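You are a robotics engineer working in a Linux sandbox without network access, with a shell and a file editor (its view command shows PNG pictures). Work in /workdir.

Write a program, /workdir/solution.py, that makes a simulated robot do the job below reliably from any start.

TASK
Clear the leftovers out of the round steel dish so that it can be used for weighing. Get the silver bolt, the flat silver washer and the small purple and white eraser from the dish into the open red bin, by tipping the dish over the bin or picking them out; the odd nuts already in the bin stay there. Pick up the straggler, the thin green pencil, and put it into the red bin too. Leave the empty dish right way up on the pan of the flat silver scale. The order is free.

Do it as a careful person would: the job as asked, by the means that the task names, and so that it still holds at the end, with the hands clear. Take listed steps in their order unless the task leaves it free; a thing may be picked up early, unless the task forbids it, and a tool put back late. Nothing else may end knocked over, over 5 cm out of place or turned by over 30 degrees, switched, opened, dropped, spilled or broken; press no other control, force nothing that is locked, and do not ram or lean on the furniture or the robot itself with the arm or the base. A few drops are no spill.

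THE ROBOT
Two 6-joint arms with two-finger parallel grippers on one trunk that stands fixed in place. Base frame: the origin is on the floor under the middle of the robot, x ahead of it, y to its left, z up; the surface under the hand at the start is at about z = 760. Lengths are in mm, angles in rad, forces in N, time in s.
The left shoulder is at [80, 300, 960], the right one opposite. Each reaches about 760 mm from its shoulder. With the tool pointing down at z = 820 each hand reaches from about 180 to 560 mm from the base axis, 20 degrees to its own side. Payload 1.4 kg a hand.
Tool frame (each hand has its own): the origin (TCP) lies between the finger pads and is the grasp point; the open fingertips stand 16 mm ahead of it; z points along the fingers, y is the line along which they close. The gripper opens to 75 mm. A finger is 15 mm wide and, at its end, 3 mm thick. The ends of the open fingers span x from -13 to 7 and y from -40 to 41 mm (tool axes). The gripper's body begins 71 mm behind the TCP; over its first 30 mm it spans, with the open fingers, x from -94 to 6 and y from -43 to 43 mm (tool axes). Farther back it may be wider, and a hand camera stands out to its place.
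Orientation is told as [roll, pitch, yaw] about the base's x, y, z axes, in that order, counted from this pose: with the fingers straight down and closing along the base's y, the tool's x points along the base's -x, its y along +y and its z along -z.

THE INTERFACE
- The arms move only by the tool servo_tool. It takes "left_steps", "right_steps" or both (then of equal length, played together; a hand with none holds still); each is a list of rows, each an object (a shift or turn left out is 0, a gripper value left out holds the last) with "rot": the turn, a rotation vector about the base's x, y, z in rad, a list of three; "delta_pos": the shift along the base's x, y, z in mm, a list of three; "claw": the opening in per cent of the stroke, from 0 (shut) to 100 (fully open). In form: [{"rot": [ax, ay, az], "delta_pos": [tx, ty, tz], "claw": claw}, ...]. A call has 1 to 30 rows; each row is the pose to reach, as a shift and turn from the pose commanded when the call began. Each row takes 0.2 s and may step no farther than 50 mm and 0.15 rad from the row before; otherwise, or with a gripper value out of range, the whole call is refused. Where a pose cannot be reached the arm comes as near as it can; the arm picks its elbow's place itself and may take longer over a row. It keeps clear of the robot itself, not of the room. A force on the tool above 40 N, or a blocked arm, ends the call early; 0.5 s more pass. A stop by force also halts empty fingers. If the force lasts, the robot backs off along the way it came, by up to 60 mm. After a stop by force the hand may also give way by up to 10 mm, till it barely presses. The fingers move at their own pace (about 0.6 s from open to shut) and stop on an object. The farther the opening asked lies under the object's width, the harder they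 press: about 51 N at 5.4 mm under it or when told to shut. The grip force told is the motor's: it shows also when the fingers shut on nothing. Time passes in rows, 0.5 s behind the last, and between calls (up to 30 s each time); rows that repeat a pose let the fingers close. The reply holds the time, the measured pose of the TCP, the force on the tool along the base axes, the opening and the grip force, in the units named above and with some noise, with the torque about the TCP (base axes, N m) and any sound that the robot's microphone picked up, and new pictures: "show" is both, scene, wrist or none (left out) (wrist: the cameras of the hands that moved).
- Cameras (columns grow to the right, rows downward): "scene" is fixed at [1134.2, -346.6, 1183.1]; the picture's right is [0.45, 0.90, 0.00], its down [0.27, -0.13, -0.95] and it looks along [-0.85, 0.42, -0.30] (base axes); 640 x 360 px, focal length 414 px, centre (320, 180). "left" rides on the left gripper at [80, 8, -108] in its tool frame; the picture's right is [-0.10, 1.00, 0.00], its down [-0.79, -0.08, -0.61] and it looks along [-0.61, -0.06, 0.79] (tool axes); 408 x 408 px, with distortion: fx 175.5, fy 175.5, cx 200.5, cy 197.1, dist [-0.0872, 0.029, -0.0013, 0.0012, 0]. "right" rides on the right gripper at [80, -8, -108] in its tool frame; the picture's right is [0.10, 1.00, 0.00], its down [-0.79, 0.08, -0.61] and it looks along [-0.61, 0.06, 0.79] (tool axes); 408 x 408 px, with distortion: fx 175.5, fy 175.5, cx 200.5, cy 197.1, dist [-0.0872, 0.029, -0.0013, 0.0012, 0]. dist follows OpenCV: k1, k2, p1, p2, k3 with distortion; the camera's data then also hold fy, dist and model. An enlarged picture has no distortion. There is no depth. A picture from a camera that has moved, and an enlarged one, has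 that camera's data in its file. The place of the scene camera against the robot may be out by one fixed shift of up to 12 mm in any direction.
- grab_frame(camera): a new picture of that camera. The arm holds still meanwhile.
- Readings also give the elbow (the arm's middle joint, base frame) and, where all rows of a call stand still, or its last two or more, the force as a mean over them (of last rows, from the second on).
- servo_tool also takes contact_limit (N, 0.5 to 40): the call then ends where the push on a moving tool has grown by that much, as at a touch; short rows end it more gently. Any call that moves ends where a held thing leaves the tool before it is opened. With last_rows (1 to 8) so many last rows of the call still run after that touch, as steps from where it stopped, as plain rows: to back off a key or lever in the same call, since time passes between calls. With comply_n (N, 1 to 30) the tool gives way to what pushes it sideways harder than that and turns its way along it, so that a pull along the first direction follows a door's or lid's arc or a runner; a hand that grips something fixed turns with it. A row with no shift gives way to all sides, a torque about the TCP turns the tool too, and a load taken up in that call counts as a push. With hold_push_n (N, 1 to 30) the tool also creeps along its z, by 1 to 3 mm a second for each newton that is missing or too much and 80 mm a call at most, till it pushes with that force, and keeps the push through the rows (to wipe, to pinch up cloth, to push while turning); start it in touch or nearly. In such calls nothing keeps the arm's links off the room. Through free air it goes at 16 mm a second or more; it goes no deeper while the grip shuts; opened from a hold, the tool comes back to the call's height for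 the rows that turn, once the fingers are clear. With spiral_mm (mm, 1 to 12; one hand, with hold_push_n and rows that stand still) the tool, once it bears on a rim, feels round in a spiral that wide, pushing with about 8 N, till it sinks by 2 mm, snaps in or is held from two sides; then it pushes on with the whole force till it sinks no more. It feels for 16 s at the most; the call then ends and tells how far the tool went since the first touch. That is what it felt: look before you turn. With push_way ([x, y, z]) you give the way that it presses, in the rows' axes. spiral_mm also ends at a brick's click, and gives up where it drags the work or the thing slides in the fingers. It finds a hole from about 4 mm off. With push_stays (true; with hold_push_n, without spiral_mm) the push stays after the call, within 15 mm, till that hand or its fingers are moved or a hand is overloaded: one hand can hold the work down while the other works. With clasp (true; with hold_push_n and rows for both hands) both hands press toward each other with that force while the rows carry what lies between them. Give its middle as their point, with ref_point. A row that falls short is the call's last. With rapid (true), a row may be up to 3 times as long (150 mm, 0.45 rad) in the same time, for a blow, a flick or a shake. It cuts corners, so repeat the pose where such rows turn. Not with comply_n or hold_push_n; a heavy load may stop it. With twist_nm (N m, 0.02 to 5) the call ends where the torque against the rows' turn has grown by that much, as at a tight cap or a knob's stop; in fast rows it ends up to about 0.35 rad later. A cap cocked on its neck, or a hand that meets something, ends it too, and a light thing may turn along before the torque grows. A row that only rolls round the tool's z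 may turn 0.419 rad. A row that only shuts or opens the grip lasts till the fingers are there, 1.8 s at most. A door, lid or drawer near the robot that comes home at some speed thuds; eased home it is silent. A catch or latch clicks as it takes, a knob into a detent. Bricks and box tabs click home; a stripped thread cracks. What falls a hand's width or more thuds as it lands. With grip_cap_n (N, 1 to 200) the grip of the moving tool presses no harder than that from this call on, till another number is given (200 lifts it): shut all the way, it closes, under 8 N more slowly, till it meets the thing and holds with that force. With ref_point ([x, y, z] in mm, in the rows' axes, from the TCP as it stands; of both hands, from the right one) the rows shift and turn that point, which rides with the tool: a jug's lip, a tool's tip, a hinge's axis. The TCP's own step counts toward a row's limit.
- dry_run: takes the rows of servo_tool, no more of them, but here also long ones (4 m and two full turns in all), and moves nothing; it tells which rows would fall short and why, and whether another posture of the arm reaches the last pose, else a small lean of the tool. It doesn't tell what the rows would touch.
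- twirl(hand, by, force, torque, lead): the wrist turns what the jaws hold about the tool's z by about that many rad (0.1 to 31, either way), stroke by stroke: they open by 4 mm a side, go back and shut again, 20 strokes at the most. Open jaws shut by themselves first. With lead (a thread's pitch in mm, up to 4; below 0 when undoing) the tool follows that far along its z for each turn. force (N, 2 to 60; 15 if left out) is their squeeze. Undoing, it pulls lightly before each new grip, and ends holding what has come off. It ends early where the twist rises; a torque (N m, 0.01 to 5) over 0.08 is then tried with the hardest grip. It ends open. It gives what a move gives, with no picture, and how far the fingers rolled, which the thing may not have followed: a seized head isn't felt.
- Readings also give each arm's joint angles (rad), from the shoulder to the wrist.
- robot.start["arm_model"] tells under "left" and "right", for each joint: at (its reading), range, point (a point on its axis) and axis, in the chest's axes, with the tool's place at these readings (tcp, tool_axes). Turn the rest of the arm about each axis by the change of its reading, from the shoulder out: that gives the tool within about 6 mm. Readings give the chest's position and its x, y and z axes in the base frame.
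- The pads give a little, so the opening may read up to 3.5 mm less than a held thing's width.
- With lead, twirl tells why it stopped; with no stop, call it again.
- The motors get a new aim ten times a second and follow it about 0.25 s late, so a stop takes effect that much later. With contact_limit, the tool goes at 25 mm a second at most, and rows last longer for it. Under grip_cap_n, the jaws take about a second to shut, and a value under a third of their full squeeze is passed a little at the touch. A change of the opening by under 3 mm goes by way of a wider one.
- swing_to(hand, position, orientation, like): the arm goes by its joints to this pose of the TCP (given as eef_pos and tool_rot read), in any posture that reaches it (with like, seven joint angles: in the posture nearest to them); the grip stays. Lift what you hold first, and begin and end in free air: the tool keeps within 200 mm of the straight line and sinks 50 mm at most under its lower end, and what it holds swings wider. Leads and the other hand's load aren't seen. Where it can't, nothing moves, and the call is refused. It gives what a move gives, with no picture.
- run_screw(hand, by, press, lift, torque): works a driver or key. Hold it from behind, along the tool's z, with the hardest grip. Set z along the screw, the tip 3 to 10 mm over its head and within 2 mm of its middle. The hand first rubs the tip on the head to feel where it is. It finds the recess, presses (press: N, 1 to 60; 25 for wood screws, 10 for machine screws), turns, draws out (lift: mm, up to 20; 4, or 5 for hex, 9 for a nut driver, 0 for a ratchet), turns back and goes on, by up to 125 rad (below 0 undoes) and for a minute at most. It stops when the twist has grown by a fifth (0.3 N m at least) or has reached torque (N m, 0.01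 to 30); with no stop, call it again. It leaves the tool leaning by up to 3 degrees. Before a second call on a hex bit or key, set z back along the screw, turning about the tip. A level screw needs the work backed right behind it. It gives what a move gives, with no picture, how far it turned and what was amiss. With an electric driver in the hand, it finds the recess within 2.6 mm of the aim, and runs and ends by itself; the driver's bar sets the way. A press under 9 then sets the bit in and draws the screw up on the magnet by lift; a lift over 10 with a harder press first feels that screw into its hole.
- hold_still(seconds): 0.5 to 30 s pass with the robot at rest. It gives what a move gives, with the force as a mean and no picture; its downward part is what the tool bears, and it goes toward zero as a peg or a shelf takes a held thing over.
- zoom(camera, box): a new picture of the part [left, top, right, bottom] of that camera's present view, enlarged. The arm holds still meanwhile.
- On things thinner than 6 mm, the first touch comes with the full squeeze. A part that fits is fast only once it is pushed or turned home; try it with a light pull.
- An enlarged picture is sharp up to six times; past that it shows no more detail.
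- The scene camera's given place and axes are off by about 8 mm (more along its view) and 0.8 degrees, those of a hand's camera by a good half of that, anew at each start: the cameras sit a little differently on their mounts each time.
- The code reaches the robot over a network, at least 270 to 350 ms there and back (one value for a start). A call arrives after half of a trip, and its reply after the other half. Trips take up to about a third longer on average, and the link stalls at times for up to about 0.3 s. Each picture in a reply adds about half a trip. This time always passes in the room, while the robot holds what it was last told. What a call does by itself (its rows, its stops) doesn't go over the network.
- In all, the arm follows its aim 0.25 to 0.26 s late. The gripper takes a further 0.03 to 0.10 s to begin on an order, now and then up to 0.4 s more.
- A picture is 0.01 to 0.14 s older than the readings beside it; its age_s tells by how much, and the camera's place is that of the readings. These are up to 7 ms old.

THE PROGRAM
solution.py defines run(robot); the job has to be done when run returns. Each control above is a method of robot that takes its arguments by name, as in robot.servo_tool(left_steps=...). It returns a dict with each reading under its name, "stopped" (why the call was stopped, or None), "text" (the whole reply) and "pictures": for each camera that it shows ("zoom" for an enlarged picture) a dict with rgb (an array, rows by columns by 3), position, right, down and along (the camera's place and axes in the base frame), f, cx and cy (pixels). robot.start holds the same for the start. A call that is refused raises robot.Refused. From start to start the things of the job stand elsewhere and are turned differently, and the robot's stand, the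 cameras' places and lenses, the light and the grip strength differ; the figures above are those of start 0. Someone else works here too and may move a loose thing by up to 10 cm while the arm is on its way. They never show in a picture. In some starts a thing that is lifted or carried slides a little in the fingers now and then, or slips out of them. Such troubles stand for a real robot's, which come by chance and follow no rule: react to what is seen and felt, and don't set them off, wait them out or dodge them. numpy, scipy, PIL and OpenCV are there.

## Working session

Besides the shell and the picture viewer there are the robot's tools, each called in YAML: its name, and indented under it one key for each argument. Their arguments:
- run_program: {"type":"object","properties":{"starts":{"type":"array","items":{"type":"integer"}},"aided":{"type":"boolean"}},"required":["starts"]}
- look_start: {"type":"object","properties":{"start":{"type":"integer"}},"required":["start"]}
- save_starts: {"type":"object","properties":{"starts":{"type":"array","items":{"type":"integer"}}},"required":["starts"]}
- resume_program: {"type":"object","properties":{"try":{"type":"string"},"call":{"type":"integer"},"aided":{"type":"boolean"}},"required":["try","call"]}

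Start 0 reads:
time: 0.0
left_eef_pos: [305.0, 299.6, 885.3]
left_tool_rot: [-0.007, 0.002, -0.003]
left_force: [0.1, -0.1, 0.9]
left_wrist_torque: [0.0, -0.02, -0.03]
left_grip_width: 74.9
left_grasp_force: 0.0
left_joint angles: [-0.002, 0.136, 0.0, 2.065, 0.941, 1.564, -0.005]
left_elbow: [111.4, 299.0, 1222.4]
right_eef_pos: [397.9, -301.2, 884.6]
right_tool_rot: [0.005, -0.003, -0.002]
right_force: [-1.1, 0.0, -0.7]
right_wrist_torque: [0.03, 0.02, -0.01]
right_grip_width: 75.0
right_grasp_force: 0.0
right_joint angles: [-0.005, 0.466, 0.0, 1.628, 1.044, 1.566, -0.003]
right_elbow: [201.0, -301.5, 1194.8]
chest position: [0.1, -0.0, 960.0]
chest axes: [[1.0, 0.0, 0.0], [0.0, 1.0, 0.0], [0.0, 0.0, 1.0]]
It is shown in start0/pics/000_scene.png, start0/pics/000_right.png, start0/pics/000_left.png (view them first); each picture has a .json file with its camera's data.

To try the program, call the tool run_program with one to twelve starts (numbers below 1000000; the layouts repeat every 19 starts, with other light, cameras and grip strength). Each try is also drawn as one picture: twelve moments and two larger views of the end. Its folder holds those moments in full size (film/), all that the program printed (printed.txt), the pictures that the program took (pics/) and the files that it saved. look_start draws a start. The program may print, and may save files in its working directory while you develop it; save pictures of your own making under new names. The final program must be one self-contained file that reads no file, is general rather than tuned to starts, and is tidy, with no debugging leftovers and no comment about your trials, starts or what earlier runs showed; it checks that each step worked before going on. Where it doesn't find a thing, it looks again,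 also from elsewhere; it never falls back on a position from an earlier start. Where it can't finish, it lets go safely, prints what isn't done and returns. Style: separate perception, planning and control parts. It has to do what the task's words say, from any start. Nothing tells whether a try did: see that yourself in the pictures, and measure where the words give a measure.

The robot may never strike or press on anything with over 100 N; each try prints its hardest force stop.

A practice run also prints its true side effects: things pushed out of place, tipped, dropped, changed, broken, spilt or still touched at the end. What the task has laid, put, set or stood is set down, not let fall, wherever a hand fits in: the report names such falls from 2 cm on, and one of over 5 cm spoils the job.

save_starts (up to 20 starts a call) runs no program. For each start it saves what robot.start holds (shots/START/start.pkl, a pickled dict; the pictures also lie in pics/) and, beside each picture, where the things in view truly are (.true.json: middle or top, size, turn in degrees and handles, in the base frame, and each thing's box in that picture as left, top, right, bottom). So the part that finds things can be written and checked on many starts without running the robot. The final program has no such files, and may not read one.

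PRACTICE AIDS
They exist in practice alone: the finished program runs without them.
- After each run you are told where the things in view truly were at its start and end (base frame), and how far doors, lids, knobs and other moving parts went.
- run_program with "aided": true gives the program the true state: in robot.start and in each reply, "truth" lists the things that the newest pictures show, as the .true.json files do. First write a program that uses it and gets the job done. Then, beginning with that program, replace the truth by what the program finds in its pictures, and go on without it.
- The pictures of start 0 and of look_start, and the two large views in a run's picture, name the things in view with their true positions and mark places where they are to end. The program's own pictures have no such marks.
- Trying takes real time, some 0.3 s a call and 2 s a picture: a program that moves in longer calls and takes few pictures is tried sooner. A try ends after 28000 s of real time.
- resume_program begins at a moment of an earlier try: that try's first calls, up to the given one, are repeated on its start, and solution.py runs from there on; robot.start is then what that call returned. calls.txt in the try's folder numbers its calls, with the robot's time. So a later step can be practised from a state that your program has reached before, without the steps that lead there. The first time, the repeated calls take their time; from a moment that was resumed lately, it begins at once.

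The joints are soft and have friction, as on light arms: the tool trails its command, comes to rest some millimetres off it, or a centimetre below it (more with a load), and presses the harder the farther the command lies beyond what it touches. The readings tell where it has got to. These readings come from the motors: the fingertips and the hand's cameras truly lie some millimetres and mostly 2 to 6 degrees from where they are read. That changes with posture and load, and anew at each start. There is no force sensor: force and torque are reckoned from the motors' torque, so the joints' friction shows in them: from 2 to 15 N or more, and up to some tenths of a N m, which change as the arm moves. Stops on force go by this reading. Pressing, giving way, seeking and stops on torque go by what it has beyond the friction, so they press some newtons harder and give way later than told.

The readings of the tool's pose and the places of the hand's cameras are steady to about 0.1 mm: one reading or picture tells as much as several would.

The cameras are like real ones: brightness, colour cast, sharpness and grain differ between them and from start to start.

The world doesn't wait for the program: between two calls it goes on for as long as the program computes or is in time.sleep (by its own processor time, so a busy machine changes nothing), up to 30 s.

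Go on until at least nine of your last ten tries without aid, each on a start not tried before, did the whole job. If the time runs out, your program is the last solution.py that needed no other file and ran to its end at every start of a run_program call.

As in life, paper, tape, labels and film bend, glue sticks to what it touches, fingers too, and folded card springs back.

```bash
cd /workdir; ls -laR . | head -50; cat start0/pics/*.json; nproc; python3 -V; pip list 2>/dev/null | head -50
```

```text
.:
total 16
drwxr-xr-x  4 agent agent 4096 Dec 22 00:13 .
drwxr-xr-x 22 root  root  4096 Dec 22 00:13 ..
drwxr-xr-x  2 agent agent 4096 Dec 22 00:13 pics
drwxr-xr-x  3 agent agent 4096 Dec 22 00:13 start0

./pics:
total 8
drwxr-xr-x 2 agent agent 4096 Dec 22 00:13 .
drwxr-xr-x 4 agent agent 4096 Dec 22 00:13 ..

./start0:
total 12
drwxr-xr-x 3 agent agent 4096 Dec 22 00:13 .
drwxr-xr-x 4 agent agent 4096 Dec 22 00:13 ..
drwxr-xr-x 2 agent agent 4096 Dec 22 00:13 pics

./start0/pics:
total 720
drwxr-xr-x 2 agent agent   4096 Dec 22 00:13 .
drwxr-xr-x 3 agent agent   4096 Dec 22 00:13 ..
-rw-r--r-- 1 agent agent    274 Jan  1  1970 000_left.json
-rw-r--r-- 1 agent agent 210784 Jan  1  1970 000_left.png
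-rw-r--r-- 1 agent agent    274 Jan  1  1970 000_right.json
-rw-r--r-- 1 agent agent 212747 Jan  1  1970 000_right.png
-rw-r--r-- 1 agent agent    196 Jan  1  1970 000_scene.json
-rw-r--r-- 1 agent agent 289068 Jan  1  1970 000_scene.png
{"position": [225.1, 307.9, 992.8], "right": [0.1013, 0.9948, -0.005], "down": [0.7877, -0.0772, 0.6111], "along": [0.6076, -0.0658, -0.7915], "f": 175.5, "cx": 200.5, "cy": 197.1, "fy": 175.5, "dist": [-0.0872, 0.029, -0.0013, 0.0012, 0], "model": "radial", "age_s": 0.102}{"position": [318.0, -308.8, 991.9], "right": [-0.0961, 0.9954, 0.0075], "down": [0.7851, 0.0712, 0.6152], "along": [0.6118, 0.0649, -0.7884], "f": 175.5, "cx": 200.5, "cy": 197.1, "fy": 175.5, "dist": [-0.0872, 0.029, -0.0013, 0.0012, 0], "model": "radial", "age_s": 0.094}{"position": [1134.2, -346.6, 1183.1], "right": [0.445, 0.8956, 0.0], "down": [0.2698, -0.1341, -0.9535], "along": [-0.8539, 0.4243, -0.3013], "f": 414.5, "cx": 320.0, "cy": 180.0, "age_s": 0.121}2
Python 3.13.15
```

View /workdir/start0/pics/000_scene.png

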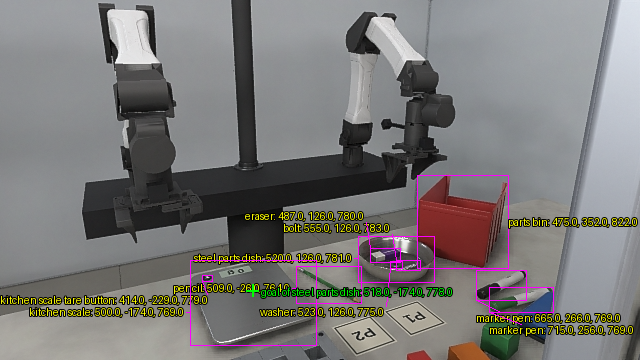

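View /workdir/start0/pics/000_right.png

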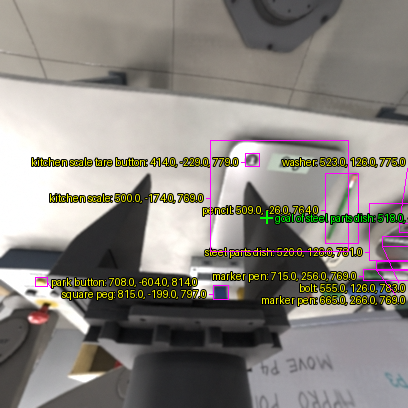

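View /workdir/start0/pics/000_left.png

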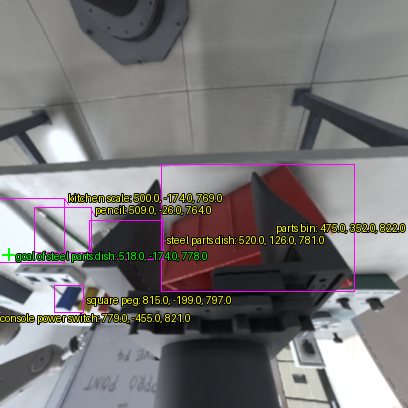

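save_starts:
  starts: [0,1,2,3,4,5,6,7,8,9,10,11,12,13,14,15,16,17,18]

```text
shots/0: start.pkl, pics/000_scene.true.json, pics/000_right.true.json, pics/000_left.true.json
shots/1: start.pkl, pics/000_scene.true.json, pics/000_right.true.json, pics/000_left.true.json
shots/2: start.pkl, pics/000_scene.true.json, pics/000_right.true.json, pics/000_left.true.json
shots/3: start.pkl, pics/000_scene.true.json, pics/000_right.true.json, pics/000_left.true.json
shots/4: start.pkl, pics/000_scene.true.json, pics/000_right.true.json, pics/000_left.true.json
shots/5: start.pkl, pics/000_scene.true.json, pics/000_right.true.json, pics/000_left.true.json
shots/6: start.pkl, pics/000_scene.true.json, pics/000_right.true.json, pics/000_left.true.json
shots/7: start.pkl, pics/000_scene.true.json, pics/000_right.true.json, pics/000_left.true.json
shots/8: start.pkl, pics/000_scene.true.json, pics/000_right.true.json, pics/000_left.true.json
shots/9: start.pkl, pics/000_scene.true.json, pics/000_right.true.json, pics/000_left.true.json
shots/10: start.pkl, pics/000_scene.true.json, pics/000_right.true.json, pics/000_left.true.json
shots/11: start.pkl, pics/000_scene.true.json, pics/000_right.true.json, pics/000_left.true.json
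shots/12: start.pkl, pics/000_scene.true.json, pics/000_right.true.json, pics/000_left.true.json
shots/13: start.pkl, pics/000_scene.true.json, pics/000_right.true.json, pics/000_left.true.json
shots/14: start.pkl, pics/000_scene.true.json, pics/000_right.true.json, pics/000_left.true.json
shots/15: start.pkl, pics/000_scene.true.json, pics/000_right.true.json, pics/000_left.true.json
shots/16: start.pkl, pics/000_scene.true.json, pics/000_right.true.json, pics/000_left.true.json
shots/17: start.pkl, pics/000_scene.true.json, pics/000_right.true.json, pics/000_left.true.json
shots/18: start.pkl, pics/000_scene.true.json, pics/000_right.true.json, pics/000_left.true.json
```

```bash
cd /workdir; python3 -c "
import numpy, scipy, cv2, PIL; print(numpy.__version__, scipy.__version__, cv2.__version__, PIL.__version__)
import importlib
for m in ['torch','sklearn','skimage','matplotlib','mujoco','numba','jax']:
    try: importlib.import_module(m); print(m,'yes')
    except Exception as e: print(m,'no')
"; free -g; which gcc g++ cc
```

```text
2.3.5 1.16.1 4.12.0 12.3.0
torch no
sklearn no
skimage no
matplotlib no
mujoco yes
numba no
jax no
               total        used        free      shared  buff/cache   available
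Mem:               3           0           3           0           0           3
Swap:              0           0           0which: no gcc in (/usr/local/sbin:/usr/local/bin:/usr/sbin:/usr/bin:/sbin:/bin)
which: no g++ in (/usr/local/sbin:/usr/local/bin:/usr/sbin:/usr/bin:/sbin:/bin)
which: no cc in (/usr/local/sbin:/usr/local/bin:/usr/sbin:/usr/bin:/sbin:/bin)
```

```bash
cd /workdir; ls shots/0 shots/0/pics; cat shots/0/pics/000_scene.true.json; echo; cat shots/0/pics/000_right.true.json; python3 -c "
import pickle
s=pickle.load(open('shots/0/start.pkl','rb'))
for k,v in s.items():
    if k=='pictures':
        for c,p in v.items(): print(c,{a:(b.shape if a=='rgb' else b) for a,b in p.items()})
    else: print(k,repr(v))
"
```

```text
shots/0:
pics
start.pkl

shots/0/pics:
000_left.json
000_left.png
000_left.true.json
000_right.json
000_right.png
000_right.true.json
000_scene.json
000_scene.png
000_scene.true.json
{"time_s": 0.0, "things": [{"name": "bolt", "centre": [555.0, 126.0, 783.0], "size": [58.0, 20.0, 17.0], "yaw": -90.0, "tilt": 0, "foot_top_z": [774.0, 791.0], "box": [396, 260, 420, 270]}, {"name": "parts bin", "centre": [475.0, 352.0, 822.0], "size": [150.0, 235.0, 125.0], "yaw": -147.0, "tilt": 0, "foot_top_z": [760.0, 885.0], "handles": [[413.0, 448.0, 825.0]], "box": [417, 175, 508, 268]}, {"name": "eraser", "centre": [487.0, 126.0, 780.0], "size": [62.0, 22.0, 12.0], "yaw": -90.0, "tilt": 0, "foot_top_z": [774.0, 786.0], "box": [370, 248, 400, 262]}, {"name": "washer", "centre": [523.0, 126.0, 775.0], "size": [24.0, 24.0, 3.0], "yaw": -90.0, "tilt": 0, "foot_top_z": [774.0, 777.0], "box": [390, 261, 402, 268]}, {"name": "pencil", "centre": [509.0, -26.0, 764.0], "size": [172.0, 8.0, 8.0], "yaw": 16.0, "tilt": 0, "foot_top_z": [760.0, 768.0], "box": [296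, 266, 361, 303]}, {"name": "steel parts dish", "centre": [520.0, 126.0, 781.0], "size": [150.0, 146.0, 42.0], "yaw": -90.0, "tilt": 0, "foot_top_z": [760.0, 802.0], "box": [358, 236, 434, 282]}, {"name": "kitchen scale pan", "top": [518.0, -174.0, 778.0], "size": [146.0, 140.0], "yaw": -90.0}, {"name": "kitchen scale tare button", "centre": [414.0, -229.0, 779.0], "handles": [[414.0, -229.0, 781.0]], "moves": "slides", "axis": [0.0, 0.0, -1.0], "now": -0.0, "shut_open": [0.0, 2.0], "box": [202, 275, 212, 281]}, {"name": "kitchen scale", "centre": [500.0, -174.0, 769.0], "size": [170.0, 220.0, 18.0], "yaw": -90.0, "tilt": 0, "foot_top_z": [760.0, 778.0], "box": [190, 260, 316, 345]}, {"name": "marker pen", "centre": [665.0, 266.0, 769.0], "size": [135.0, 20.0, 18.0], "yaw": -82.0, "tilt": 0, "foot_top_z": [760.0, 778.0], "box": [476, 270, 526, 300]}, {"name": "console power switch", "centre": [779.0, -455.0, 821.0], "handles": [[779.0, -455.0, 827.0]], "moves": "turns", "axis": [0.0, 0.0, -1.0], "pivot": [779.0, -455.0, 810.0], "now": 0.0, "shut_open": [0.0, 90.0]}, {"name": "marker pen", "centre": [715.0, 256.0, 769.0], "size": [135.0, 20.0, 18.0], "yaw": -94.0, "tilt": 0, "foot_top_z": [760.0, 778.0], "box": [489, 287, 553, 312]}, {"name": "square peg", "centre": [815.0, -199.0, 797.0], "size": [36.0, 36.0, 75.0], "yaw": -85.0, "tilt": 0, "foot_top_z": [760.0, 835.0]}, {"name": "park button", "centre": [708.0, -604.0, 814.0], "handles": [[708.0, -604.0, 820.0]], "moves": "slides", "axis": [0.0, 0.0, -1.0], "now": -0.0, "shut_open": [0.0, 4.0]}]}
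{"time_s": 0.0, "things": [{"name": "bolt", "centre": [555.0, 126.0, 783.0], "size": [58.0, 20.0, 17.0], "yaw": -90.0, "tilt": 0, "foot_top_z": [774.0, 791.0], "box": [382, 236, 415, 246]}, {"name": "parts bin", "centre": [475.0, 352.0, 822.0], "size": [150.0, 235.0, 125.0], "yaw": -147.0, "tilt": 0, "foot_top_z": [760.0, 885.0], "handles": [[413.0, 448.0, 825.0]]}, {"name": "eraser", "centre": [487.0, 126.0, 780.0], "size": [62.0, 22.0, 12.0], "yaw": -90.0, "tilt": 0, "foot_top_z": [774.0, 786.0]}, {"name": "washer", "centre": [523.0, 126.0, 775.0], "size": [24.0, 24.0, 3.0], "yaw": -90.0, "tilt": 0, "foot_top_z": [774.0, 777.0], "box": [399, 223, 415, 232]}, {"name": "pencil", "centre": [509.0, -26.0, 764.0], "size": [172.0, 8.0, 8.0], "yaw": 16.0, "tilt": 0, "foot_top_z": [760.0, 768.0], "box": [325, 173, 358, 243]}, {"name": "steel parts dish", "centre": [520.0, 126.0, 781.0], "size": [150.0, 146.0, 42.0], "yaw": -90.0, "tilt": 0, "foot_top_z": [760.0, 802.0], "box": [369, 203, 415, 260]}, {"name": "kitchen scale pan", "top": [518.0, -174.0, 778.0], "size": [146.0, 140.0], "yaw": -90.0}, {"name": "kitchen scale tare button", "centre": [414.0, -229.0, 779.0], "handles": [[414.0, -229.0, 781.0]], "moves": "slides", "axis": [0.0, 0.0, -1.0], "now": -0.0, "shut_open": [0.0, 2.0], "box": [245, 153, 259, 166]}, {"name": "kitchen scale", "centre": [500.0, -174.0, 769.0], "size": [170.0, 220.0, 18.0], "yaw": -90.0, "tilt": 0, "foot_top_z": [760.0, 778.0], "box": [210, 140, 348, 251]}, {"name": "marker pen", "centre": [665.0, 266.0, 769.0], "size": [135.0, 20.0, 18.0], "yaw": -82.0, "tilt": 0, "foot_top_z": [760.0, 778.0], "box": [376, 261, 415, 270]}, {"name": "console power switch", "centre": [779.0, -455.0, 821.0], "handles": [[779.0, -455.0, 827.0]], "moves": "turns", "axis":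 [0.0, 0.0, -1.0], "pivot": [779.0, -455.0, 810.0], "now": 0.0, "shut_open": [0.0, 90.0]}, {"name": "marker pen", "centre": [715.0, 256.0, 769.0], "size": [135.0, 20.0, 18.0], "yaw": -94.0, "tilt": 0, "foot_top_z": [760.0, 778.0], "box": [363, 269, 411, 280]}, {"name": "square peg", "centre": [815.0, -199.0, 797.0], "size": [36.0, 36.0, 75.0], "yaw": -85.0, "tilt": 0, "foot_top_z": [760.0, 835.0], "box": [213, 285, 228, 299]}, {"name": "park button", "centre": [708.0, -604.0, 814.0], "handles": [[708.0, -604.0, 820.0]], "moves": "slides", "axis": [0.0, 0.0, -1.0], "now": -0.0, "shut_open": [0.0, 4.0], "box": [35, 277, 47, 286]}]}stopped None
text 'time: 0.0\nleft_eef_pos: [305.0, 299.6, 885.3]\nleft_tool_rot: [-0.007, 0.002, -0.003]\nleft_force: [0.1, -0.1, 0.9]\nleft_wrist_torque: [0.0, -0.02, -0.03]\nleft_grip_width: 74.9\nleft_grasp_force: 0.0\nleft_joint angles: [-0.002, 0.136, 0.0, 2.065, 0.941, 1.564, -0.005]\nleft_elbow: [111.4, 299.0, 1222.4]\nright_eef_pos: [397.9, -301.2, 884.6]\nright_tool_rot: [0.005, -0.003, -0.002]\nright_force: [-1.1, 0.0, -0.7]\nright_wrist_torque: [0.03, 0.02, -0.01]\nright_grip_width: 75.0\nright_grasp_force: 0.0\nright_joint angles: [-0.005, 0.466, 0.0, 1.628, 1.044, 1.566, -0.003]\nright_elbow: [201.0, -301.5, 1194.8]\nchest position: [0.1, -0.0, 960.0]\nchest axes: [[1.0, 0.0, 0.0], [0.0, 1.0, 0.0], [0.0, 0.0, 1.0]]'
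time 0.0
left_eef_pos [305.0, 299.6, 885.3]
left_tool_rot [-0.007, 0.002, -0.003]
left_force [0.1, -0.1, 0.9]
left_wrist_torque [0.0, -0.02, -0.03]
left_grip_width 74.9
left_grasp_force 0.0
left_joint angles [-0.002, 0.136, 0.0, 2.065, 0.941, 1.564, -0.005]
left_elbow [111.4, 299.0, 1222.4]
right_eef_pos [397.9, -301.2, 884.6]
right_tool_rot [0.005, -0.003, -0.002]
right_force [-1.1, 0.0, -0.7]
right_wrist_torque [0.03, 0.02, -0.01]
right_grip_width 75.0
right_grasp_force 0.0
right_joint angles [-0.005, 0.466, 0.0, 1.628, 1.044, 1.566, -0.003]
right_elbow [201.0, -301.5, 1194.8]
chest position [0.1, -0.0, 960.0]
chest axes [[1.0, 0.0, 0.0], [0.0, 1.0, 0.0], [0.0, 0.0, 1.0]]
scene {'position': array([1134.2, -346.6, 1183.1]), 'right': array([0.445 , 0.8956, 0.    ]), 'down': array([ 0.2698, -0.1341, -0.9535]), 'along': array([-0.8539,  0.4243, -0.3013]), 'f': 414.5, 'cx': 320.0, 'cy': 180.0, 'age_s': 0.121, 'rgb': (360, 640, 3)}
right {'position': array([ 318. , -308.8,  991.9]), 'right': array([-0.0961,  0.9954,  0.0075]), 'down': array([0.7851, 0.0712, 0.6152]), 'along': array([ 0.6118,  0.0649, -0.7884]), 'f': 175.5, 'cx': 200.5, 'cy': 197.1, 'fy': 175.5, 'dist': array([-0.0872,  0.029 , -0.0013,  0.0012,  0.    ]), 'model': 'radial', 'age_s': 0.094, 'rgb': (408, 408, 3)}
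left {'position': array([225.1, 307.9, 992.8]), 'right': array([ 0.1013,  0.9948, -0.005 ]), 'down': array([ 0.7877, -0.0772,  0.6111]), 'along': array([ 0.6076, -0.0658, -0.7915]), 'f': 175.5, 'cx': 200.5, 'cy': 197.1, 'fy': 175.5, 'dist': array([-0.0872,  0.029 , -0.0013,  0.0012,  0.    ]), 'model': 'radial', 'age_s': 0.102, 'rgb': (408, 408, 3)}
arm_model {'left': {'at': [-0.00192, 0.13648, 0.0, 2.0649, 0.94126, 1.56434, -0.00611], 'range': [[-2.58309, 3.01942], [-1.53589, 2.05949], [0.0, 0.0], [0.03491, 3.05433], [-1.53589, 1.53589], [0.03491, 3.10669], [-2.05949, 2.05949]], 'point': [[60.0, 300.0, -40.9], [80.0, 300.0, 0.0], [80.0, 300.0, 0.0], [115.9, 300.1, 261.5], [349.2, 300.5, 165.5], [388.6, 300.6, 91.5], [349.1, 300.3, 56.2]], 'axis': [[0.0, 0.0, -1.0], [-0.0019, 1.0, 0.0], [0.0, 0.0, 0.0], [-0.0019, 1.0, 0.0], [-0.0019, 1.0, 0.0], [1.0, 0.0019, -0.0011], [0.0011, 0.0064, 1.0]], 'slides': [False, False, False, False, False, False, False], 'tcp': [304.9, 299.7, -74.7], 'tool_axes': [[-1.0, 0.0041, 0.001], [0.0041, 1.0, -0.0064], [-0.0011, -0.0064, -1.0]]}, 'right': {'at': [-0.00593, 0.4667, 0.0, 1.62769, 1.04301, 1.56486, -0.00419], 'range': [[-2.58309, 3.01942], [-1.53589, 2.05949], [0.0, 0.0], [0.03491, 3.05433], [-1.53589, 1.53589], [0.03491, 3.10669], [-2.05949, 2.05949]], 'point': [[60.0, -300.0, -40.9], [80.0, -300.1, 0.0], [80.0, -300.1, 0.0], [198.8, -300.8, 235.8], [441.0, -302.3, 165.2], [480.8, -302.5, 91.4], [441.4, -302.1, 55.9]], 'axis': [[0.0, 0.0, 1.0], [0.006, 1.0, 0.0], [0.0, 0.0, 0.0], [0.006, 1.0, 0.0], [0.006, 1.0, 0.0], [-1.0, 0.006, -0.0041], [0.0041, 0.006, -1.0]], 'slides': [False, False, False, False, False, False, False], 'tcp': [398.0, -301.2, -75.3], 'tool_axes': [[-1.0, 0.0018, -0.0041], [0.0017, 1.0, 0.006], [0.0041, 0.006, -1.0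]]}}
```

```bash
cd /workdir; mkdir -p v; python3 -c "
import pickle, numpy as np, cv2
ims=[pickle.load(open(f'shots/{i}/start.pkl','rb'))['pictures']['scene']['rgb'] for i in range(19)]
ims.append(ims[0]*0)
for k in range(0,20,6):
    g=ims[k:k+6]
    while len(g)<6: g.append(ims[0]*0)
    m=np.vstack([np.hstack(g[j:j+2]) for j in (0,2,4)])
    cv2.imwrite(f'v/m{k//6}.png',m[:,:,::-1])
"
```

```text
(no output)
```

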